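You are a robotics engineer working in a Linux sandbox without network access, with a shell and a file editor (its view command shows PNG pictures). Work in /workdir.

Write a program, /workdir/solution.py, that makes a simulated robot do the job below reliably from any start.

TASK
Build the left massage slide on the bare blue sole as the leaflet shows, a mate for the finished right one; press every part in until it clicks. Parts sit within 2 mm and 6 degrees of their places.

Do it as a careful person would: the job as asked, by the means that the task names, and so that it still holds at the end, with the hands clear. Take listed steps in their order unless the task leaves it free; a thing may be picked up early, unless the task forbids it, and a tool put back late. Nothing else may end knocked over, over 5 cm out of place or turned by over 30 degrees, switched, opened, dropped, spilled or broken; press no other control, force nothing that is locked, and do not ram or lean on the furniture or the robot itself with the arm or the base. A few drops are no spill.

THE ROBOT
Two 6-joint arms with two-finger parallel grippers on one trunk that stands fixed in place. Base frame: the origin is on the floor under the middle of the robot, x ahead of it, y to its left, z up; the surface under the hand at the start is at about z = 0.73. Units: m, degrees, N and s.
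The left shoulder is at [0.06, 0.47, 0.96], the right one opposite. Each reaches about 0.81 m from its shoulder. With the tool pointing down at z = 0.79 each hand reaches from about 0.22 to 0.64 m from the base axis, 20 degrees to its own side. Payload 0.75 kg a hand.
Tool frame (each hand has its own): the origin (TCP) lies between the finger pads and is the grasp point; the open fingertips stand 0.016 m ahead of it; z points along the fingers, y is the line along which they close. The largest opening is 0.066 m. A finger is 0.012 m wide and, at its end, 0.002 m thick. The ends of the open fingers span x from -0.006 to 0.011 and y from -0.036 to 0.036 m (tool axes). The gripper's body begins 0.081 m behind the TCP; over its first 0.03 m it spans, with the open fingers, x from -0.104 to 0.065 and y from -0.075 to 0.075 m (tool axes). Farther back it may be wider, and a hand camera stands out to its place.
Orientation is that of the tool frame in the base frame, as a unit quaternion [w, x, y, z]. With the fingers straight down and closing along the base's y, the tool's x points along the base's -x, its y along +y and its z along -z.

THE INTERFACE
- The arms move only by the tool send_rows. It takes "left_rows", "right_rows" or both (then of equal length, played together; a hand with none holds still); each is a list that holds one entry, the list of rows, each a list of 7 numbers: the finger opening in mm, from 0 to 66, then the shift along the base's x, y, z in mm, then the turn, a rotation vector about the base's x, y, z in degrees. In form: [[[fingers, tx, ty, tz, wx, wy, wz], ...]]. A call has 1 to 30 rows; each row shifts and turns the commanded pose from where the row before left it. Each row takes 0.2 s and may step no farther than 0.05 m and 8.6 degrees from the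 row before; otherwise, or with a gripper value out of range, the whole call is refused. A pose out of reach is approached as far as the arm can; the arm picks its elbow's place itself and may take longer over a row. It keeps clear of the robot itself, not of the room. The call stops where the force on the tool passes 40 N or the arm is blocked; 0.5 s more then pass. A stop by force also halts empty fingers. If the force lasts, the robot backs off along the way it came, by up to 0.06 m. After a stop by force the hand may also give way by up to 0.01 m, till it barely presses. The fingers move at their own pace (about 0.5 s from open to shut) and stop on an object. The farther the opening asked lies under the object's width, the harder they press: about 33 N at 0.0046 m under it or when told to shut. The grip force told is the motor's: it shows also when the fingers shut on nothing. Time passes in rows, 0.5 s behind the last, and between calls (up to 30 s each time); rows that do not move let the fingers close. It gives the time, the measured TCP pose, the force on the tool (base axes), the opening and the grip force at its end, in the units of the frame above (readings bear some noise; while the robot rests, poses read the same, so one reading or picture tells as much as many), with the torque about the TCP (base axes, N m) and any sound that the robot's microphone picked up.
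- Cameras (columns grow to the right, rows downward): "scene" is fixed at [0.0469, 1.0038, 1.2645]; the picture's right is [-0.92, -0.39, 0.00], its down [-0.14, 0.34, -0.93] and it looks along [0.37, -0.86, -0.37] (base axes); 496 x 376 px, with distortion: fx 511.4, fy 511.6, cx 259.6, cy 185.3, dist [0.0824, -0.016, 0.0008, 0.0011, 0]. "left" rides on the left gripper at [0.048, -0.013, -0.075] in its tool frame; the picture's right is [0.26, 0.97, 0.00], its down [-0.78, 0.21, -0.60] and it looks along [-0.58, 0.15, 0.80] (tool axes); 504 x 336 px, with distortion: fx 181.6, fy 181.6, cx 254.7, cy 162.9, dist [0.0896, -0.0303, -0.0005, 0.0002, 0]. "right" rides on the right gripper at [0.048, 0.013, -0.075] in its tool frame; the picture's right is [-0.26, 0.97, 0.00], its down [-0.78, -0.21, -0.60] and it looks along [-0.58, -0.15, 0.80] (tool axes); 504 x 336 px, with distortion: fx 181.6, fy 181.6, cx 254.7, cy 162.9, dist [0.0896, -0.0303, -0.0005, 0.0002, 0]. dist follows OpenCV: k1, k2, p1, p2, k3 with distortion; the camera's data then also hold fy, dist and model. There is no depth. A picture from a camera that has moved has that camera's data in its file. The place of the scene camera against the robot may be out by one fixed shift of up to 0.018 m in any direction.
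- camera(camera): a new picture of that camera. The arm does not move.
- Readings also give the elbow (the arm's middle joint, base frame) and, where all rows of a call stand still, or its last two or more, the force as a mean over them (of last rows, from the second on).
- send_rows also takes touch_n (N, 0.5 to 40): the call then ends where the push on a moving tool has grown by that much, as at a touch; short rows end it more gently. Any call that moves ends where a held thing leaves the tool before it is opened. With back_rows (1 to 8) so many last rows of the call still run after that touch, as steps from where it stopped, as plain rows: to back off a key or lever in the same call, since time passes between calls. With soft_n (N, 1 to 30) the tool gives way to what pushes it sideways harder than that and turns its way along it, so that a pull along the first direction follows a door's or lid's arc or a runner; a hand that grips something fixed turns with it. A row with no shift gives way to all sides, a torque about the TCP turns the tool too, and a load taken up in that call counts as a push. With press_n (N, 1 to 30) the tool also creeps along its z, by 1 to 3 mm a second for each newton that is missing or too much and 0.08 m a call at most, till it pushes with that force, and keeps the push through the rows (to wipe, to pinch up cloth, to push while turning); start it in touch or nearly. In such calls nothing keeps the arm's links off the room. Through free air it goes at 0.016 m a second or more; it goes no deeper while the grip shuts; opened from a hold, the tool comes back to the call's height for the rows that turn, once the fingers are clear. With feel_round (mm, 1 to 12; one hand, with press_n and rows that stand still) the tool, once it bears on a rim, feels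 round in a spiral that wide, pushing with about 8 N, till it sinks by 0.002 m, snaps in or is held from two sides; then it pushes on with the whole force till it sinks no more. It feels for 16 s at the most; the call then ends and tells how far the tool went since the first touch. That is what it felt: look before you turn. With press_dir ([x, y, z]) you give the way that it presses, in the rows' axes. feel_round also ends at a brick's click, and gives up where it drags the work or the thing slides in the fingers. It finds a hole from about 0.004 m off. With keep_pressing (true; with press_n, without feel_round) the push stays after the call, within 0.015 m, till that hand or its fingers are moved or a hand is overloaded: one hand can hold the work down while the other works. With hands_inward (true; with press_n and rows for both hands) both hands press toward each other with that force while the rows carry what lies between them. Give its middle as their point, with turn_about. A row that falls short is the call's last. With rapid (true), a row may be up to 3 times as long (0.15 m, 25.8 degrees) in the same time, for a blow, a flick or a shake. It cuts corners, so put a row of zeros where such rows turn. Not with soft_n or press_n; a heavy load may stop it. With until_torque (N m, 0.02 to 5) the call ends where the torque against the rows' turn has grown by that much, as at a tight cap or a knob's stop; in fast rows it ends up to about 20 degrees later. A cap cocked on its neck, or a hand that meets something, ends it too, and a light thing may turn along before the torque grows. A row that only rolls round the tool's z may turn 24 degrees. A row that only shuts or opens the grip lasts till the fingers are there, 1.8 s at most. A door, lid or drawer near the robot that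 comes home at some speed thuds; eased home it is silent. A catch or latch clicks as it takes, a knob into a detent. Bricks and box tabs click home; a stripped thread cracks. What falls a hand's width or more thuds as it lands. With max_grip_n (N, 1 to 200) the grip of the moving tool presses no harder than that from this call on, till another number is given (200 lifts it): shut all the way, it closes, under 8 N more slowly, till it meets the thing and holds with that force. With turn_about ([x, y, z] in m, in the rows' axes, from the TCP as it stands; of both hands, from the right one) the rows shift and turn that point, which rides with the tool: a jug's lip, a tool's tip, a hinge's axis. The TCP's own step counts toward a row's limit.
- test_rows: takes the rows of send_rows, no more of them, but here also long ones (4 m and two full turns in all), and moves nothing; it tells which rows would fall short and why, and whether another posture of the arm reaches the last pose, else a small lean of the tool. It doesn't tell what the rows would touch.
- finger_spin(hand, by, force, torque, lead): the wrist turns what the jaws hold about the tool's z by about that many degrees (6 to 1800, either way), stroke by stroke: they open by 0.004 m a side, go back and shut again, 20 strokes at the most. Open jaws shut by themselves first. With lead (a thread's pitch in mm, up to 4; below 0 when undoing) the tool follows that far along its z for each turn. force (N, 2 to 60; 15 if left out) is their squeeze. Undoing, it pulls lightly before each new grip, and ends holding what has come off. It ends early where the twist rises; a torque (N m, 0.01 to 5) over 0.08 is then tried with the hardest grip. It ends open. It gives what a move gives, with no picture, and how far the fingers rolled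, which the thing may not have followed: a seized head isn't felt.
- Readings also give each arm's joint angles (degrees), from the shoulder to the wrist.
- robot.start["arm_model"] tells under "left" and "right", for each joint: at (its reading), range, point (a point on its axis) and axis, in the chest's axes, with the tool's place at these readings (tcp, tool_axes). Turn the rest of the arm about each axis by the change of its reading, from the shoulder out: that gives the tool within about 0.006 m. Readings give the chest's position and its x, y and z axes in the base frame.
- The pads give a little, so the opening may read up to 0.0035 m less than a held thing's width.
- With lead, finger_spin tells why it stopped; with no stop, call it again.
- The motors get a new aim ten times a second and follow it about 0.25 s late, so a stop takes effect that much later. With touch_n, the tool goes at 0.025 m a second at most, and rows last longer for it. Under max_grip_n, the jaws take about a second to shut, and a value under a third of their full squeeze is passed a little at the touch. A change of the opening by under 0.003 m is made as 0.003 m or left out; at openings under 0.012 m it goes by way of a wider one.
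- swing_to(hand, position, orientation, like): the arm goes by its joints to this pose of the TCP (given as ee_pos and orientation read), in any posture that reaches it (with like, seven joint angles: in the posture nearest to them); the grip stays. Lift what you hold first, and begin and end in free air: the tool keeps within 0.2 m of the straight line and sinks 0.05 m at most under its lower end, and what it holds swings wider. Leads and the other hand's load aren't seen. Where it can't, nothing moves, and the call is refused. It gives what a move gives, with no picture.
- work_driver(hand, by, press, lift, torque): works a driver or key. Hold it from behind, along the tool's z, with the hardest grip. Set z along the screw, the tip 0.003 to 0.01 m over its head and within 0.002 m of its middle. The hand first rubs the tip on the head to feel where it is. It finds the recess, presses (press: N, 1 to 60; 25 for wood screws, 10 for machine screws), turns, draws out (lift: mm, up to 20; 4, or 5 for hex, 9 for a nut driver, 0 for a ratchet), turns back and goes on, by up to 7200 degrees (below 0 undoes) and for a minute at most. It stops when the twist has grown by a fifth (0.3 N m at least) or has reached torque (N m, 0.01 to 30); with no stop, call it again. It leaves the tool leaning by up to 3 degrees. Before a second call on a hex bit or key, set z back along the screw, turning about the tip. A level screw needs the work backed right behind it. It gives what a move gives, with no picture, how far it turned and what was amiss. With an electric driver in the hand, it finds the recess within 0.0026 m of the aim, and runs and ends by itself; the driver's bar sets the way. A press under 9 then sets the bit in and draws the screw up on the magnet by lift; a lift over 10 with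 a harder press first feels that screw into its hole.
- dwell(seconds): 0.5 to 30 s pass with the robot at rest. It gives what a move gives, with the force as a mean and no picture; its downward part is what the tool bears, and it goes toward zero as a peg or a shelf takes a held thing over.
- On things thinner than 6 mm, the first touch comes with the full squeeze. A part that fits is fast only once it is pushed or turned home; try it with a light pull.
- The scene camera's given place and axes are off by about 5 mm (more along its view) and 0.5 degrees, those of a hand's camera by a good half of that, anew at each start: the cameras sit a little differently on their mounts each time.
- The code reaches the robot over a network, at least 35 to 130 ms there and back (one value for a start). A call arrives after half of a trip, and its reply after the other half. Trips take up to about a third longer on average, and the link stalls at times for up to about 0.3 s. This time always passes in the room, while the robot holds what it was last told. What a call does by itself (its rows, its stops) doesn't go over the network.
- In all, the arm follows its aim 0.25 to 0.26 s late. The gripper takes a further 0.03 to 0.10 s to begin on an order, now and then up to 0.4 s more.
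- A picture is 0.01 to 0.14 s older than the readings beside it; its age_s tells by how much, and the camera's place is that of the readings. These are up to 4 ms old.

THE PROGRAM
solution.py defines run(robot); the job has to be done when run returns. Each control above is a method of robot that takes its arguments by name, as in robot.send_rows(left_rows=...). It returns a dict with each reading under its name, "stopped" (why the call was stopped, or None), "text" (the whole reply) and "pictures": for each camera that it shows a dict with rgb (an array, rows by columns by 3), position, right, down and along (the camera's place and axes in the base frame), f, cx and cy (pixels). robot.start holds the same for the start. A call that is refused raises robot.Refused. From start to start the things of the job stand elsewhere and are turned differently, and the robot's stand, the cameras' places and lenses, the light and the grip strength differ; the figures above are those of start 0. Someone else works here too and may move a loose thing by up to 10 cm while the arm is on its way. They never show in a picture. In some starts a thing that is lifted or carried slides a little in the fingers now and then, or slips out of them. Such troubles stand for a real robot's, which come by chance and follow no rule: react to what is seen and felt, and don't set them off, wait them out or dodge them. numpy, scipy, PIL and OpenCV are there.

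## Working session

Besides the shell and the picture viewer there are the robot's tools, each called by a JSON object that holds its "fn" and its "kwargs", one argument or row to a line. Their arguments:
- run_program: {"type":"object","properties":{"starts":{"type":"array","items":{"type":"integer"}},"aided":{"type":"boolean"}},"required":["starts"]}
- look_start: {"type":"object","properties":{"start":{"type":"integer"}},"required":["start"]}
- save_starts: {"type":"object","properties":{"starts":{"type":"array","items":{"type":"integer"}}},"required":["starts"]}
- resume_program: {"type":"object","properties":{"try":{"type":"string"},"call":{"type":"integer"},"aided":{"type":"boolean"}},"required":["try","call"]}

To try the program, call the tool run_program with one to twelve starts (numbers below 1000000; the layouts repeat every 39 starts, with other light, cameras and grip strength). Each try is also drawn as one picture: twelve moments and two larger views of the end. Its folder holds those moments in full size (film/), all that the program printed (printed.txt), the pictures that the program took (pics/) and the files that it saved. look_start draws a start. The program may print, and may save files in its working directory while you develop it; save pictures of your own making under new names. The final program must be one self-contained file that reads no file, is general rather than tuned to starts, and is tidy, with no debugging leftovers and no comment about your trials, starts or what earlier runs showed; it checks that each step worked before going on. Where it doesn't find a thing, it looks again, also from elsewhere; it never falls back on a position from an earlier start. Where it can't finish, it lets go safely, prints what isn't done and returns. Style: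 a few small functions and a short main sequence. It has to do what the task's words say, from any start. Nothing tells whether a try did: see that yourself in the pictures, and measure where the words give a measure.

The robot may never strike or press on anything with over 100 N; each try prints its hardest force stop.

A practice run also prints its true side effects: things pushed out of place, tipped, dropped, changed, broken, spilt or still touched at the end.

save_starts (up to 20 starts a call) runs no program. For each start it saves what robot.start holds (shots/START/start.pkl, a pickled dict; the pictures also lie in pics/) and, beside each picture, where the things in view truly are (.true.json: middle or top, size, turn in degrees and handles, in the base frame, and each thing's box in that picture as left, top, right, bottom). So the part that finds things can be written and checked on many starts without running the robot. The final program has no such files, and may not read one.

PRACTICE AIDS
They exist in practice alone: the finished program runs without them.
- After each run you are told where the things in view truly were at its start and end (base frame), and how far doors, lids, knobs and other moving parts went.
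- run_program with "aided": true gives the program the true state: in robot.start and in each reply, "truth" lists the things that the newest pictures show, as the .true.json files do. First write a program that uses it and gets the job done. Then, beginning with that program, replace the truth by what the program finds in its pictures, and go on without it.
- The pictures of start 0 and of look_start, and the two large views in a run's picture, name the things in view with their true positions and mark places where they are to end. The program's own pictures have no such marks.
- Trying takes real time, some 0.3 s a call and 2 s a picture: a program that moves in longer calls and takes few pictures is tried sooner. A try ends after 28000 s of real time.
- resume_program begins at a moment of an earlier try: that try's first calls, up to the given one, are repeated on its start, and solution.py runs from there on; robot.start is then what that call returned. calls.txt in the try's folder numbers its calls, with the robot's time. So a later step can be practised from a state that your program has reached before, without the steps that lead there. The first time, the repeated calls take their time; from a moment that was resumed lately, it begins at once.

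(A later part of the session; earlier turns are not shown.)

View /workdir/v/m.png

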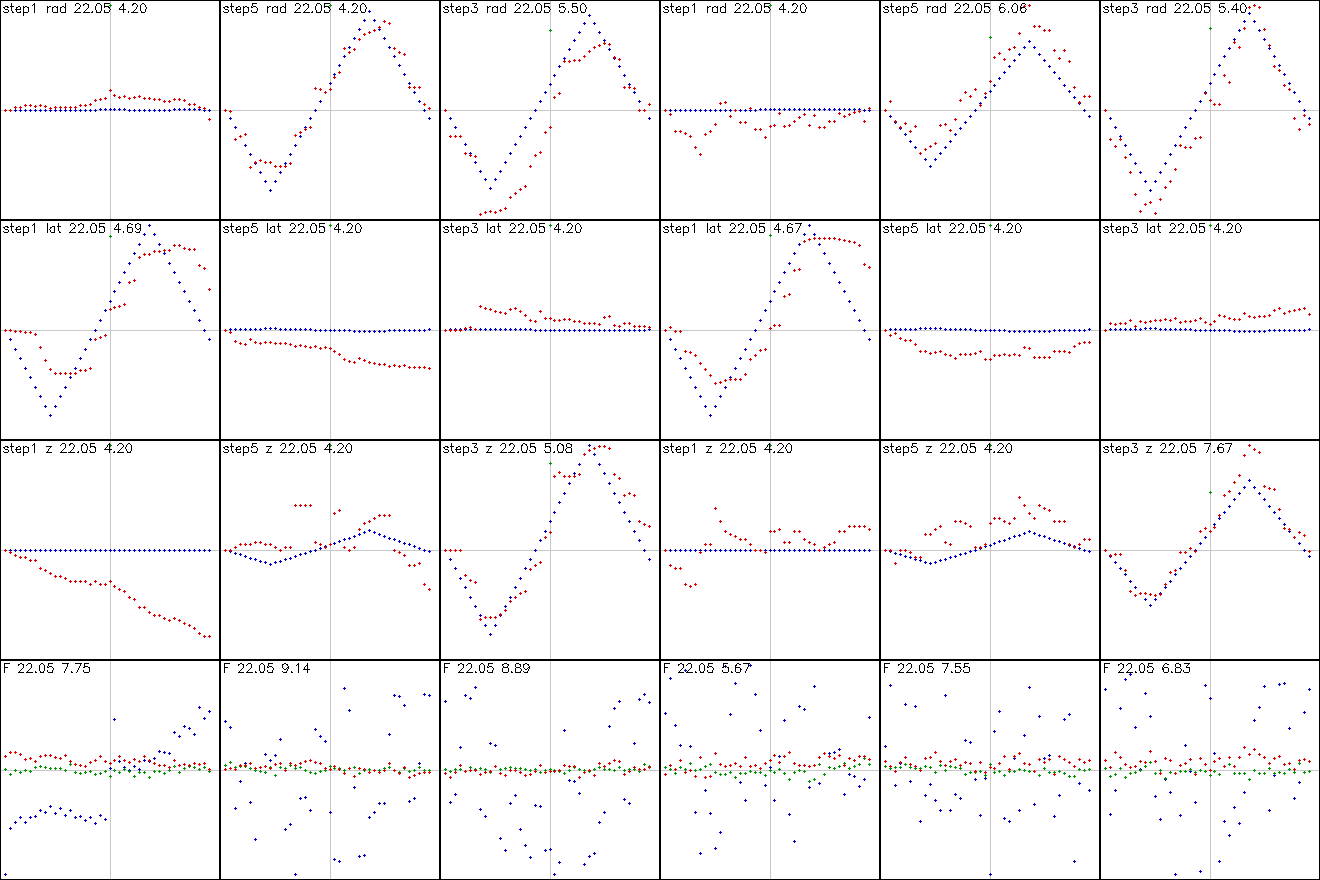

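```bash
cd /workdir && wc -l *.py && cat sol.py
```

```text
   15 an11.py
   26 an16.py
   13 an16b.py
   18 an17.py
   22 an7.py
   28 an8.py
   14 an9.py
   60 arm.py
   46 ba.py
   45 board1.py
   13 board2.py
   16 chk1.py
   32 dbg.py
   56 dev.py
   26 fing.py
   39 fing2.py
   16 lay.py
   13 models0.py
   16 mont.py
   37 ph.py
   11 rec.py
   10 shapes.py
  398 sol.py
   32 sole1.py
   17 sole2.py
    8 solenorm.py
   16 solution.py
   32 strap1.py
   18 strap2.py
    9 t1.py
   12 t2.py
   27 t3.py
   11 t4.py
  164 vis.py
    5 zoom.py
 1321 total
import cv2
import numpy as np
from scipy.interpolate import CubicSpline
from scipy.spatial.distance import cdist
from scipy.spatial.transform import Rotation

inv, norm = np.linalg.inv, np.linalg.norm


# ---------------------------------------------------------------- poses

def pose(shift=(0, 0, 0), turn=(0, 0, 0)):
    T = np.eye(4)
    T[:3, :3] = cv2.Rodrigues(np.radians(np.array(turn, float)))[0]
    T[:3, 3] = shift
    return T


def flat(x, y, z, yaw=0):
    return pose((x, y, z), (0, 0, yaw))


def pointing_down(x, y, z, yaw, tilt):
    """A tool pose whose fingers lean by tilt toward the heading yaw."""
    return flat(x, y, z, yaw) @ pose(turn=(0, 180 - tilt, 0))


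def up(height):
    return pose((0, 0, height))


def apart(A, B):
    """The shift and the turn that take pose B to pose A."""
    return np.r_[A[:3, 3] - B[:3, 3], Rotation.from_matrix(A[:3, :3] @ B[:3, :3].T).as_rotvec(degrees=True)]


def yaw_of(T):
    return np.degrees(np.arctan2(T[1, 0], T[0, 0]))


def carry(T, points):
    return np.asarray(points, float) @ T[:3, :3].T + T[:3, 3]


# ---------------------------------------------------------------- shapes

def oblong(a, b, r, n=32):
    """A rectangle of half sizes a and b, grown by r with round corners."""
    t = (np.arange(n) + 0.5) * 2 * np.pi / n
    P = np.c_[np.cos(t), np.sin(t)]
    return r * P + np.sign(P) * (a, b)


def disc(r, x=0, y=0):
    return oblong(0, 0, r) + (x, y)


def level(outline, *heights):
    return np.vstack([np.c_[outline, np.full(len(outline), z)] for z in heights])


def along(loop, step):
    """Evenly spaced points on a closed polygon, and for each a point a little farther on."""
    loop = np.vstack([loop, loop[:1]])
    s = np.r_[0, np.cumsum(norm(np.diff(loop, axis=0), axis=1))]
    at = np.arange(step / 2, s[-1], step)
    return [np.c_[tuple(np.interp(at + d, s, c) for c in loop.T)] for d in (0, 0.02)]


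def smooth(loop):
    loop = np.vstack([loop, loop[:1]])
    s = np.r_[0, np.cumsum(norm(np.diff(loop, axis=0), axis=1))]
    return CubicSpline(s, loop, bc_type='periodic')(np.linspace(0, s[-1], 120, endpoint=False))


class Solid:
    """A one-coloured body: convex pieces, or a slab (outline, thickness) below z = 0; and the rims of its holes."""

    def __init__(self, colour, pieces=(), slab=None, holes=()):
        self.colour, self.pieces, self.slab, self.holes = colour, pieces, slab, holes

    def loops(self, eye):
        """The outlines that are seen from the point eye."""
        if self.slab:
            outline, thickness = self.slab
            edge, ray = np.roll(outline, -1, 0) - outline, eye[:2] - outline
            return [np.c_[outline, -thickness * (edge[:, 1] * ray[:, 0] > edge[:, 0] * ray[:, 1])]]
        loops = []
        for piece in self.pieces:
            rays = piece - eye
            ahead = rays.mean(0)
            plane = rays @ np.linalg.svd([ahead])[2][1:].T / (rays @ ahead)[:, None]
            loops.append(piece[cv2.convexHull(plane.astype(np.float32), returnPoints=False)[:, 0]])
        return loops


def pad(colour, a, r, height, top_r, top, bottom=0):
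    return Solid(colour, [np.vstack([level(oblong(a, 0, r), bottom, height), level(oblong(a, 0, top_r), top)])])


def fivefold(colour, outline, height):
    return Solid(colour, [carry(flat(0, 0, 0, yaw), level(outline, 0, height)) for yaw in range(0, 360, 72)])


def strap(span, height, wall):
    """An arched band with a tab under each foot and a hole in its top."""
    t = np.linspace(0, np.pi / 2, 7)
    sides = [np.r_[[[span + d, 0]], np.c_[14 + (span + d - 14) * abs(np.cos(t)) ** 1.08,
                                          wall + (height + d - wall) * np.sin(t) ** 1.08]] for d in (2.1, -2.1)]
    outer, inner = (np.r_[side, side[::-1] * (-1, 1)] for side in sides)
    band = [np.array([[x, y, z] for x, z in (*outer[k:k + 2], *inner[k:k + 2]) for y in (-17, 17)])
            for k in range(len(outer) - 1)]
    tabs = [level(oblong(2.1, 12, 0, 4) + (x, 0), -8.8, 0) for x in (span, -span)]
    return Solid('pale', band + tabs)


def fingers(gap, *pieces):
    return Solid('dark', [(np.array(p) + (0, gap / 2, 0)) * (1, side, 1) for p in pieces for side in (1, -1)])


FINGER = [[7.8, 0, 15.9], [7.8, 2.6, 15.9], [-1.7, 0, 15.7], [15.8, 18.1, -22], [-22.5, 5.7, -42]]
KNUCKLES = [[[18, 6, -31], [8, 24, -10], [27, 6, -39], [27, 27, -48], [33, 11, -61], [26, 27, -56], [-23, 4, -44], [-28, 45, -59]],
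            [[27, 10, -50], [29, 21, -53], [27, 10, -75], [8, 8, -75], [-26, 9, -65], [-1, 40, -82], [-20, 4, -46], [-37, 13, -55]]]

STUDS = {colour: pad(colour, 0, 8.35, 7.6, 7.3, 9.4) for colour in ('red', 'yellow', 'green')}
PEG_HOLES = [(x, y) for y in (-75, -44) for x in (-28, 0, 28)] + [(20, 50), (20, 20), (20, -10), (-17, 34), (-17, 6), (-19, -105), (13, -105)]
SOLE = Solid('blue', slab=(smooth(np.array([
    [-28.2, 121.3], [-38.3, 105.3], [-41.5, 82.9], [-40.9, 53.1], [-42.8, 22.9], [-50.7, -17.1], [-54.8, -53.2],
    [-54.2, -82.9], [-44.8, -112.7], [-22.7, -130.3], [3.4, -132.6], [27.1, -125.3], [44.0, -106.9], [52.8, -81.1],
    [54.5, -47.7], [51.0, -12.2], [44.6, 27.4], [41.7, 63.2], [41.9, 87.2], [37.9, 106.7], [28.8, 120.6],
    [14.6, 126.9], [-3.8, 128.1]])), 9),
    holes=[level(disc(4.4, *hole), 0) for hole in PEG_HOLES] + [level(disc(24.5, 0, 92), 0)]
    + [level(oblong(2.55, 12.65, 0, 4) + (side * x, y), 0) for x, y in ((41, -16), (47, -62)) for side in (1, -1)])
BOARD = Solid('wood', slab=(along(oblong(95, 95, 5) + (25, -25), 2)[0], 12))
RIDGE = pad('purple', 18.25, 7.45, 8.4, 6.2, 9.4)
ARCH = pad('orange', 14, 12.8, 10.6, 11, 11)
CUSHION = pad('pale', 0, 24, 6.8, 20, 11, -9)
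STAR = fivefold('orange', np.array([[-12.4, 0], [-6, 4.35], [3.7, 0], [-6, -4.35]]), 8.3)
FLOWER = fivefold('pink', np.r_[disc(4.7, -7.07), [[0, 3], [0, -3]]], 8)
LOW, TALL = strap(47, 42, 10.3), strap(41, 57.3, 24.6)


# ---------------------------------------------------------------- pictures

SHADES = dict(table=[(120, 134, 116), (70, 80, 66)], wood=[(163, 120, 72)], red=[(190, 52, 50)],
              yellow=[(192, 157, 39)], green=[(43, 125, 50)], orange=[(197, 110, 39)], purple=[(112, 58, 132)],
              pink=[(205, 100, 138)], blue=[(48, 73, 127)], dark=[(32, 32, 30)],
              pale=[(200, 190, 184), (125, 122, 112), (138, 136, 146), (90, 91, 93)])


def tint(rgb):
    log = np.log(np.asarray(rgb, np.float32) + 8)
    return np.stack([log[..., 0] - log[..., 1], log[..., 2] - log[..., 1], 0.25 * log.max(-1)], -1)


def white_balance(rgb):
    """The gains that give the table top its known shade."""
    t = tint(rgb)
    table = (abs(t[..., 0] + 0.13) < 0.11) & (abs(t[..., 1] + 0.14) < 0.12) & (rgb[..., 1] > 75)
    return SHADES['table'][0] / np.median(rgb[table], axis=0)


def sample(image, uv, outside=0):
    uv = uv.astype(np.float32)
    return cv2.remap(image, uv[..., 0], uv[..., 1], cv2.INTER_LINEAR, borderValue=outside)


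class View:
    """A picture, the camera's pose, each pixel's share of each colour, and the pixels that the hand covers."""

    def __init__(self, picture, gains, camera, covers):
        self.lens, self.camera = picture, camera
        self.rgb = (picture['rgb'] * gains).astype(np.float32)
        tints = tint(cv2.GaussianBlur(self.rgb, (0, 0), 0.5)).reshape(-1, 3)
        far = np.array([cdist(tint(shades), tints).min(0) for shades in SHADES.values()], np.float32)
        like = np.exp((far.min(0) - far) / 0.02)
        self.share = dict(zip(SHADES, (like / like.sum(0)).reshape(-1, *self.rgb.shape[:2])))
        self.hidden = np.pad(np.zeros(np.subtract(self.rgb.shape[:2], 2), np.uint8), 1, constant_values=255)
        self.cover(covers)

    def cover(self, covers):
        mask = np.zeros_like(self.hidden)
        for solid, T in covers:
            for loop in solid.loops(self.eye(T)):
                self.paint(mask, carry(T, loop), 255)
        self.hidden = self.hidden | cv2.dilate(mask, np.ones((7, 7), np.uint8))

    def eye(self, T):
        return carry(inv(T), self.camera[:3, 3])

    def pixels(self, points):
        lens, X = self.lens, carry(inv(self.camera), points)
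        k1, k2, p1, p2, k3 = lens['dist']
        x, y = np.clip(X[..., :2] / np.maximum(X[..., 2:], 1), -1.6, 1.6).T
        r = x * x + y * y
        s = np.minimum(r, 3)
        grow = 1 + s * (k1 + s * (k2 + s * k3))
        return np.stack([lens['f'] * (x * grow + 2 * p1 * x * y + p2 * (r + 2 * x * x)) + lens['cx'],
                         lens['fy'] * (y * grow + p1 * (r + 2 * y * y) + 2 * p2 * x * y) + lens['cy']]).T

    def paint(self, image, loop, value):
        cv2.fillPoly(image, [np.round(self.pixels(along(loop, 1)[0]) * 16).astype(np.int32)], value, shift=4)


def contour(view, T, model):
    """The visible outlines of a model at T: name, whether of a hole, points and their outward picture normals."""
    names = list(model)
    names[1:] = sorted(names[1:], key=lambda name: -norm(view.eye(T @ model[name][1])))
    label, outlines = np.zeros_like(view.hidden), []
    for number, name in enumerate(names, 1):
        solid, place = model[name]
        for hole, loops in enumerate((solid.loops(view.eye(T @ place)), solid.holes)):
            for loop in loops:
                view.paint(label, carry(T @ place, loop), 0 if hole else number)
                outlines.append((name, hole, number, carry(place, loop)))
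    label |= view.hidden
    for name, hole, number, loop in outlines:
        points, ahead = along(loop, 1 if np.ptp(loop, axis=0).max() < 120 else 2.5)
        uv = view.pixels(carry(T, points))
        tangent = view.pixels(carry(T, ahead)) - uv
        normal = tangent[:, ::-1] * (1, -1) / (norm(tangent, axis=1, keepdims=True) + 1e-9)
        normal *= np.sign(np.sum(normal * (uv - uv.mean(0)))) * (-1 if hole else 1)
        inner, outer = (sample(label, np.round(uv + k * normal)[None], 255)[0] for k in (-1.5, 1.8))
        keep = (inner == number) & (outer < number) & (norm(tangent, axis=1) > 0.004)
        if keep.any():
            yield name, hole, points[keep], normal[keep]


def find_edges(view, uv, normal, colour, hole, reach):
    """How far along each normal the colour ends (pixels), and whether it does."""
    t = np.arange(-reach - 2.5, reach + 2.6, 0.5)
    line = uv[:, None] + normal[:, None] * t[:, None]
    rgb, share = sample(view.rgb, line), sample(view.share[colour], line)
    if hole:
        lit = np.percentile(rgb[..., 2] * share, 80, axis=1)[:, None] + 1
        share = share * np.clip((rgb[..., 2] / lit - 0.55) / 0.3, 0, 1)
    drop = (share[:, 1:-9] + share[:, 2:-8] + share[:, 3:-7] - share[:, 7:-3] - share[:, 8:-2] - share[:, 9:-1]) / 3
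    contrast = norm(rgb[:, 4:-6] - rgb[:, 6:-4], axis=2) / (rgb[:, 5:-5].max(2) + 20)
    best = np.argmax((drop > 0.4) * drop * contrast * np.exp(-(t[5:-5] / reach) ** 2), axis=1)
    rows = np.arange(len(uv))
    near = rgb[rows[:, None], best[:, None] + np.arange(1, 10)]
    change = np.array([[-1, 0, 1]]) if hole else near[:, :2].mean(1) - near[:, -2:].mean(1)
    slope = np.maximum(-np.diff((near * change[:, None]).sum(2), axis=1), 0) ** 2 + 1e-9
    return t[best + 5] + slope @ np.arange(-1.75, 1.8, 0.5) / slope.sum(1), drop[rows, best] > 0.4


DEBUG = []
def fit(view, guess, model, free=(20, 20, 20, 5, 5, 5), reaches=(10, 6, 3, 2)):
    """Moves a model from a guessed pose onto the picture's edges. Gives the pose and, per solid, which points agree."""
    d, prior = np.zeros(6), 1 / np.square(free)

    def moved(d):
        return guess @ pose(d[:3], d[3:])

    for reach in reaches:
        found = []
        for name, hole, points, normal in contour(view, moved(d), model):
            uv = view.pixels(carry(moved(d), points))
            offset, seen = find_edges(view, uv, normal, model[name][0].colour, hole, reach)
            found.append(([name] * len(uv), points, normal, (uv * normal).sum(1) + offset, seen))
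        if not found:
            return guess, {}
        names, points, normal, edge, seen = map(np.concatenate, zip(*found))

        def miss(d):
            return edge - (view.pixels(carry(moved(d), points)) * normal).sum(1)

        for scale in reach / np.arange(2, 6):
            r = miss(d)
            J = np.array([(r - miss(d + e)) / 0.01 for e in np.eye(6) * 0.01])
            weighted = J * seen / (scale ** 2 + r ** 2) / 6
            d = d + np.linalg.solve(weighted @ J.T + np.diag(prior), weighted @ r - prior * d)
    agree = seen & (abs(miss(d)) < 1)
    DEBUG.append(dict(view=view, T=moved(d), points=points, seen=seen, r=miss(d), sd=np.sqrt(np.diag(inv(weighted @ J.T + np.diag(prior))))))
    return moved(d), {name: agree[names == name] for name in model if name in names}


def alone(solid):
    return {'it': (solid, np.eye(4))}


def support(agree):
    """The share of a model's visible outline that the picture bears out; little where little is visible."""
    return sum(a.sum() for a in agree.values()) / (sum(map(len, agree.values())) + 5)


# ---------------------------------------------------------------- arms

JOINTS = [0, 1, 3, 4, 5, 6]
PLAY = np.array([0.2, 0.85, 0.45, 0.18, 0.22, 0.18])    # how far friction lets each joint trail its aim
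GIVE = np.array([0.73, 0.2, 0.11, 1.2, 0.25, 0])        # degrees that each joint yields to 1 N m


class Arm:
    def __init__(self, robot, side):
        self.robot, self.side = robot, side
        model, chest = robot.start['arm_model'][side], np.array(robot.start['chest position'])
        self.at, axes = np.array(model['at'])[JOINTS], np.array(model['axis'])[JOINTS]
        self.axes = axes / norm(axes, axis=1, keepdims=True)
        self.points = (np.array(model['point'])[JOINTS] + chest) * 1000
        self.home = pose((model['tcp'] + chest) * 1000, Rotation.from_matrix(np.transpose(model['tool_axes'])).as_rotvec(True))
        self.sign = 1 if side == 'right' else -1
        self.mount = flat(48, self.sign * 12.85, -74.5, 90 + self.sign * 14.83) @ pose(turn=(-36.62, 0, 0))
        self.gains = white_balance(robot.start['pictures'][side]['rgb'])
        self.opening = 66
        self.read(robot.start)
        self.aim = self.q

    def forward(self, q):
        """The tool's pose at these joint angles, and its Jacobian."""
        T, axes, points = np.eye(4), [], []
        for axis, point, angle in zip(self.axes, self.points, q - self.at):
            axes.append(T[:3, :3] @ axis)
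            points.append(carry(T, point))
            turn = pose(turn=axis * angle)
            turn[:3, 3] = point - carry(turn, point)
            T = T @ turn
        T = T @ self.home
        return T, np.c_[np.radians(np.cross(axes, T[:3, 3] - points)), axes].T

    def solve(self, target, q):
        for _ in range(25):
            T, J = self.forward(q)
            step = np.linalg.solve(J, apart(target, T))
            q = q + step / max(1, abs(step).max() / 15)
            if abs(step).max() < 0.002:
                break
        return q

    def posture(self, target):
        """The joint angles for a pose, elbow up and wrist unflipped."""
        x, y = carry(target, (0, 0, -200))[:2] - self.points[1, :2]
        heading = np.degrees(np.arctan2(y, x))
        roll = (heading - yaw_of(target) + 360) % 360 - 180
        return self.solve(target, np.array([heading, 30, 80, 0, 60, roll]))

    def read(self, reply):
        w, *v = reply[self.side + '_orientation']
        self.tool = pose(np.multiply(reply[self.side + '_ee_pos'], 1000), Rotation.from_quat([*v, w]).as_rotvec(True))
        self.q = self.solve(self.tool, np.array(reply[self.side + '_joint angles'])[JOINTS])
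        self.gap = reply[self.side + '_finger_gap'] * 1000
        self.force = np.array(reply.get(self.side + '_mean force', reply[self.side + '_contact_force']))
        self.reply = reply

    def send(self, steps, **options):
        for first in range(0, len(steps), 30):
            rows = [[float(v) for v in (self.opening, *step)] for step in steps[first:first + 30]]
            self.read(self.robot.send_rows(**{self.side + '_rows': [rows]}, **options))
            if self.reply['stopped']:
                break
        return self.reply

    def follow(self, targets, pace=35, **options):
        """Goes through poses, each joint evenly, aiming past the joints' friction."""
        q, aim, steps = self.q, np.clip(self.aim, self.q - PLAY, self.q + PLAY), []
        for target in targets:
            goal = self.solve(target, q) if norm(apart(target, self.forward(q)[0])) < 60 else self.posture(target)
            new = np.where(abs(goal - q) > 0.03, goal + np.sign(goal - q) * PLAY, aim)
            path = [self.forward(a)[0] for a in np.linspace(aim, new, 7)]
            longest = max(max(norm(d[:3]) / pace, norm(d[3:]) / 7) for d in map(apart, path[1:], path))
            path = [self.forward(a)[0] for a in np.linspace(aim, new, int(longest * 6) + 2)]
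            steps += map(apart, path[1:], path)
            q, aim = goal, new
        self.aim = aim
        return self.send(steps + [np.zeros(6)] * 2, **options)

    def push(self, force, rows=3):
        """Shifts the aim so that what the tool touches bears on it with about this force."""
        lever = np.degrees(self.forward(self.q)[1][:3]) / 1000
        new = self.aim + GIVE * ((self.force - force) @ lever)
        step, self.aim = apart(self.forward(new)[0], self.forward(self.aim)[0]), new
        return self.send([step / rows] * rows + [np.zeros(6)] * 4)

    def relax(self):
        self.push(np.zeros(3))
        if norm(self.force) > 8:
            self.push(np.zeros(3))
        self.aim = self.q

    def travel(self, target, height=880):
        """Goes to a pose by way of a safe height."""
        self.follow([up(height - T[2, 3]) @ T for T in (self.tool, target) if T[2, 3] < height - 10] + [target])

    def grip(self, opening, **options):
        self.opening = opening
        self.send([np.zeros(6)] * 4, **options)

    def look(self, *pieces):
        picture = self.robot.camera(camera=self.side)['pictures'][self.side]
        return View(picture, self.gains, self.tool @ self.mount, [(fingers(self.gap, *(pieces or (FINGER, *KNUCKLES))), self.tool)])

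    def calibrate(self):
        """Finds the camera's true place on the hand from the outline of the open fingers."""
        view = self.look(*KNUCKLES)
        model = {'fingers': (fingers(self.gap, FINGER), inv(self.mount))}
        T, agree = fit(view, view.camera, model, (2, 2, 3, 0.6, 0.6, 0.6), (14, 14, 10, 8, 5, 3, 2))
        self.mount = self.mount @ inv(T) @ view.camera
        return support(agree)
```

```bash
cd /workdir && cat ph.py dbg.py t2.py lay.py dev.py mont.py; cat solution.py; ls runs
```

```text
from dbg import *
from rec import Rec
import cv2
def grasp(x,y,clear,yaw,tilt):
    t=np.radians(abs(tilt))
    return pointing_down(x,y,clear+4.8*np.sin(t)+2.5*np.cos(t),yaw,tilt)@pose((-3,0,-13.5))
N=[0]
def shot(ds,tag,**k):
    N[0]+=1;cv2.imwrite(f'd{N[0]:02d}_{tag}.png',draw(ds,**k))
def say(A,tag):
    r=A.reply;s=A.side
    extra=[l for l in r['text'].split('\n') if not l.startswith(('left_','right_','chest','time','left joints allow','right joints allow'))]
    print(tag,xyzyaw(A.tool)[:3],'F',np.array(r.get(s+'_mean force',r[s+'_contact_force'])).round(1),'gap',round(A.gap,1),r['stopped'] or '',*extra)
def resumed(robot,run):
    """arms as they were calibrated in that run"""
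    st=pickle.load(open(f'/workdir/runs/{run}/log.pkl','rb'))[0][2];out=[]
    for h in('left','right'):
        A=Arm(Still(st),h);A.calibrate();A.robot=robot;A.read(robot.start if h+'_ee_pos' in robot.start else robot.dwell(seconds=.5));A.aim=A.q
        A.opening=A.gap if A.reply[h+'_finger_force']<5 else 0;out.append(A)
    return out
def runner(main):
    def run(robot):
        robot=Rec(robot)
        try: main(robot)
        finally: robot.save()
    return run
def level_(T): return flat(*T[:3,3],yaw_of(T))
def sight(A,T,model,tag,free=(10,10,10,3,3,3),reaches=(10,6,3,2),covers=(),view=None):
    v=view or A.look()
    if covers: v.cover(covers)
    T1,ag=fit(v,T,model,free,reaches);d=DEBUG[-1]
    print(' ',tag,xyzyaw(T1),'sup',round(support(ag),2),len(d['r']),'sd',d['sd']);shot(d,tag)
    return T1,v
BOARDM={'board':(BOARD,np.eye(4)),'ridge':(RIDGE,flat(85,-90,0)),'arch':(ARCH,flat(100,30,0,90)),'star':(STAR,flat(0,-100,0)),'flower':(FLOWER,flat(-50,-100,0))}
for i,c in enumerate(STUDS):
    for j in range(3): BOARDM[c+str(j)]=(STUDS[c],flat(50*i-50,50*j-50,0))
CAP=pad('pale',0,24,4.8,20,9)
from sol import *
import sol,pickle
from mont import mont
np.set_printoptions(precision=2,suppress=True,linewidth=170)
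def draw(ds,s=2,crop=None,gamma=0.8,view=None,hid=False):
    if isinstance(ds,dict): ds=[ds]
    view=view or ds[0]['view']
    im=(255*np.clip(view.rgb[...,::-1]/255,0,1)**gamma).astype(np.uint8)
    if hid: im[view.hidden>0,0]=120
    im=cv2.resize(im,None,fx=s,fy=s,interpolation=cv2.INTER_CUBIC)
    for d in ds:
        uv=view.pixels(carry(d['T'],d['points']))
        for u,ok,r in zip(uv,d['seen'],d['r']):
            c=(0,255,0) if ok and abs(r)<1 else (0,255,255) if ok else (0,0,255)
            x,y=np.round((u+.5)*s-.5).astype(int)
            if 0<=y<im.shape[0] and 0<=x<im.shape[1]: im[y:y+1+(s>2),x:x+1+(s>2)]=c
    if crop: im=im[crop[1]*s:crop[3]*s,crop[0]*s:crop[2]*s]
    return im
class Still:
    """a robot that only shows its start"""
    def __init__(s,st): s.start=st
    def camera(s,camera): return s.start
def vec(T): return apart(T,np.eye(4))
def xyzyaw(T): return np.r_[T[:3,3],yaw_of(T),np.degrees(T[:2,2])]
def scatter(x,y,c=None,title='',size=220):
    im=np.full((size,size,3),255,np.uint8);x=np.array(x,float);y=np.array(y,float)
    mx,my=abs(x).max()*1.05+1e-9,abs(y).max()*1.05+1e-9
    cv2.line(im,(size//2,0),(size//2,size),(200,200,200));cv2.line(im,(0,size//2),(size,size//2),(200,200,200))
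    pal=[(200,0,0),(0,150,0),(0,0,220),(0,0,0),(200,0,200),(0,160,200)]
    for i in range(len(x)): cv2.circle(im,(int(size/2*(1+x[i]/mx)),int(size/2*(1-y[i]/my))),1,pal[int(c[i])%6 if c is not None else 0],-1)
    cv2.putText(im,f'{title} {mx:.2f} {my:.2f}',(2,12),0,.42,(0,0,0));cv2.rectangle(im,(0,0),(size-1,size-1),(0,0,0))
    return im
from dbg import *
def views(run,h,base=None):
    L=pickle.load(open(f'runs/{run}/log.pkl','rb'));st=pickle.load(open(f'runs/{base or run}/log.pkl','rb'))[0][2]
    a=Arm(Still(st),h);a.calibrate();out=[]
    for n,kw,r in L:
        if n in('start','send_rows') and h+'_ee_pos' in r: a.read(r)
        if n=='camera' and kw['camera']==h and 'pictures' in r and len(out)>=0:
            a.robot=Still(r);out.append((a.look(),a.gap,a.tool.copy()))
    return out
if __name__=='__main__':
    V=views('013_start0','left','012_start0');W=views('012_start0','right');X=views('010_start0','right','009_start0')
    mont([draw([],view=v[0],hid=True,s=1,gamma=.6) for v in(V[0],V[4],W[1],W[5],X[-1],V[5])],3,1)
from dev import *
from vis import *
def layout(s):
    th=truth(s);o={}
    for t in th:
        o.setdefault(t['name'],[]).append(t)
    W=lambda n,z,d=(0,0):flat(*np.array(o[n][0]['centre'][:2])*1000,z,o[n][0]['yaw']-180)@flat(*d,0) if n in o else None
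    r=dict(sole=W('bare blue sole',750,(0,2.4)),low=W('low slide strap',739),tall=W('tall slide strap',739),cushion=W('heel cushion',739))
    r['board']=next((W(n,742,d) for n,d in(('toe ridge',(-85,90)),('arch pad',(-100,-30)),('flower charm',(50.7,100))) if n in o),None)
    return r
if __name__=='__main__':
  for s in range(39):
    r=layout(s);out=[s]
    f=lambda T,p,sh:None if T is None else int(np.hypot(*(carry(T,p)[:2]-(60,sh))))
    d=lambda A,B:None if A is None or B is None else np.round((inv(A)@B)[:2,3]).astype(int).tolist()
    print(s,'recess',f(r['sole'],(0,92,0),-470),'yaw',int(yaw_of(r['sole'])),'cush',f(r['cushion'],(0,0,0),-470),'low',f(r['low'],(0,0,0),-470),'tall',f(r['tall'],(0,0,0),-470),'ridge',f(r['board'],(85,-90,0),470),'arch',f(r['board'],(100,30,0),470),'red',f(r['board'],(-50,50,0),470),'byaw',int(yaw_of(r['board'])),'cush in tall',d(r['tall'],r['cushion']),'in low',d(r['low'],r['cushion']),'low in tall',d(r['tall'],r['low']),'low in sole',d(r['sole'],r['low']))
import numpy as np,cv2,pickle,json
from scipy.spatial.transform import Rotation as Rot
def start(s): return pickle.load(open(f'/workdir/shots/{s}/start.pkl','rb'))
def truth(s):
    th={}
    for cam in ['scene','left','right']:
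        for t in json.load(open(f'/workdir/shots/{s}/pics/000_{cam}.true.json'))['things']:
            th[(t['name'],tuple(t['centre']))]=t
    return list(th.values())
def KD(p): return np.array([[p['f'],0,p['cx']],[0,p['fy'],p['cy']],[0,0,1]]),np.array(p['dist'],float)
def camR(p): return np.array([p['right'],p['down'],p['along']]).T
def proj(p,X):
    K,D=KD(p); Xc=(np.asarray(X,float).reshape(-1,3)-p['position'])@camR(p)
    x=Xc[:,0]/Xc[:,2];y=Xc[:,1]/Xc[:,2];r=x*x+y*y;g=1+D[0]*r+D[1]*r*r
    return np.c_[K[0,0]*(x*g+2*D[2]*x*y+D[3]*(r+2*x*x))+K[0,2],K[1,1]*(y*g+D[2]*(r+2*y*y)+2*D[3]*x*y)+K[1,2]]
def topdown(p,z,x0,x1,y0,y1,res):
    xs=np.arange(x1,x0,-res);ys=np.arange(y1,y0,-res)
    X,Y=np.meshgrid(xs,ys,indexing='ij')
    uv=proj(p,np.c_[X.ravel(),Y.ravel(),np.full(X.size,z)]).reshape(*X.shape,2).astype(np.float32)
    return cv2.remap(np.ascontiguousarray(p['rgb'][...,::-1]),uv[...,0],uv[...,1],cv2.INTER_CUBIC)
def quatR(q): return Rot.from_quat([q[1],q[2],q[3],q[0]]).as_matrix()
J6=[0,1,3,4,5,6]
class Kin:
    def __init__(s,m):
        s.at=np.array(m['at'])[J6];s.pt=np.array(m['point'])[J6]+[0,0,0.96];s.ax=np.array(m['axis'])[J6]
        s.ax/=np.linalg.norm(s.ax,axis=1)[:,None]
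        s.p=np.array(m['tcp'])+[0,0,0.96];s.R=Rot.from_matrix(np.array(m['tool_axes']).T).as_matrix()
    def fk(s,q):
        R=np.eye(3);t=np.zeros(3);A=[];P=[]
        for a,p,d in zip(s.ax,s.pt,np.radians(q-s.at)):
            A.append(R@a);P.append(R@p+t)
            r=Rot.from_rotvec(a*d).as_matrix();t=R@(p-r@p)+t;R=R@r
        p=R@s.p+t;A=np.array(A)
        return p,R@s.R,np.vstack([np.cross(A,p-np.array(P)).T,A.T])
    def ik(s,p,R,q):
        q=np.array(q,float)
        for i in range(20):
            pp,RR,J=s.fk(q)
            e=np.r_[p-pp,Rot.from_matrix(R@RR.T).as_rotvec()]
            q+=np.degrees(np.linalg.solve(J.T@J+1e-6*np.eye(6),J.T@e))
        return q
def draw(view,dbgs,s=3,crop=None,gamma=0.8):
    from vis import carry
    im=(255*np.clip(view.rgb[...,::-1]/255,0,1)**gamma).astype(np.uint8)
    im=cv2.resize(im,None,fx=s,fy=s,interpolation=cv2.INTER_CUBIC)
    for d in dbgs:
        if not d: continue
        uv=view.pixels(carry(d['T'],d['points']))
        for u,ok,r in zip(uv,d['seen'],d['r']):
            c=(0,255,0) if ok and abs(r)<1 else (0,255,255) if ok else (0,0,255)
            x,y=np.round((u+.5)*s-.5).astype(int)
            if 0<=y<im.shape[0] and 0<=x<im.shape[1]: im[y:y+1+(s>2),x:x+1+(s>2)]=c
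    if crop: im=im[crop[1]*s:crop[3]*s,crop[0]*s:crop[2]*s]
    return im
def camT(p):
    T=np.eye(4);T[:3,:3]=Rot.from_matrix(camR(p)).as_matrix();T[:3,3]=np.array(p['position'])*1000;return T
import sys,cv2,numpy as np,os
def mont(files,cols,s,out='v/m.png',crop=None,rot=False):
    ims=[]
    for f in files:
        im=cv2.imread(f) if isinstance(f,str) else f
        if crop: im=im[crop[1]:crop[3],crop[0]:crop[2]]
        if rot: im=im[::-1,::-1].copy()
        im=cv2.resize(im,None,fx=s,fy=s,interpolation=cv2.INTER_CUBIC)
        if isinstance(f,str): cv2.putText(im,os.path.basename(f),(3,14),0,0.5,(0,255,255),1)
        ims.append(im)
    H=max(i.shape[0] for i in ims);W=max(i.shape[1] for i in ims)
    ims=[cv2.copyMakeBorder(i,0,H-i.shape[0],0,W-i.shape[1],0) for i in ims]
    while len(ims)%cols: ims.append(ims[0]*0)
    cv2.imwrite(out,np.vstack([np.hstack(ims[r:r+cols]) for r in range(0,len(ims),cols)]))
if __name__=='__main__':
    mont(sys.argv[4:],int(sys.argv[1]),float(sys.argv[2]),sys.argv[3])
import sys; sys.path.insert(0,'/workdir')
from ph import *
@runner
def run(robot):
    L,R=Arm(robot,'left'),Arm(robot,'right')
    R.travel(pointing_down(300,-330,950,0,0))
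    L.travel(pointing_down(320,-60,830,-60,12));L.follow([up(-15)@L.tool],pace=4)
    def jstep(dq,ex):
        new=L.aim+dq;path=[L.forward(a)[0] for a in(L.aim,new-np.eye(6)[1]*ex,new,new,new)];L.aim=new
        L.send(list(map(apart,path[1:],path)));robot.note('aim',L.aim)
    jstep(-np.eye(6)[1]*.5,0)
    for ex in(0,.35):
      for j,s in((0,.04),(4,.1),(2,.08)):
        robot.note('begin',j)
        for sg,n in((1,10),(-1,20),(1,12)):
            for i in range(n): jstep(np.eye(6)[j]*sg*s,ex)
002_start1
004_start0
005_start0
006_start0
006_start1
006_start2
007_start0
008_start0
009_start0
010_start0
011_start0
012_start0
013_start0
014_start0
015_start0
016_start0
017_start0
```

```bash
cd /workdir && ls runs/012_start0 runs/015_start0 | head -60; cat rec.py; ls shots | wc -l; ls shots/0 shots/0/pics; python mont.py 3 1 v/m.png start0/pics/000_scene.png start0/pics/000_left.png start0/pics/000_right.png
```

```text
runs/012_start0:
calls.txt
d01_cushion.png
d02_cushion.png
d03_cushion.png
d04_held.png
d05_sole.png
d06_held.png
d07_sole.png
d08_held.png
d09_sole.png
d10_sole.png
d11_sole.png
d12_sole.png
d13_sole.png
d14_sole.png
film
film.png
log.pkl
pics
printed.txt
solution.py

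runs/015_start0:
calls.txt
film
film.png
log.pkl
pics
printed.txt
solution.py
import pickle,time
class Rec:
    """development wrapper: logs every call"""
    def __init__(s,robot): s.r=robot;s.start=robot.start;s.Refused=robot.Refused;s.log=[('start',{},robot.start)]
    def __getattr__(s,name):
        f=getattr(s.r,name)
        def call(**kw):
            r=f(**kw);s.log.append((name,kw,r));return r
        return call
    def note(s,*a): s.log.append(('note',a,None))
    def save(s): pickle.dump(s.log,open('log.pkl','wb'))
39
shots/0:
pics
start.pkl

shots/0/pics:
000_left.json
000_left.png
000_left.true.json
000_right.json
000_right.png
000_right.true.json
000_scene.json
000_scene.png
000_scene.true.json
```

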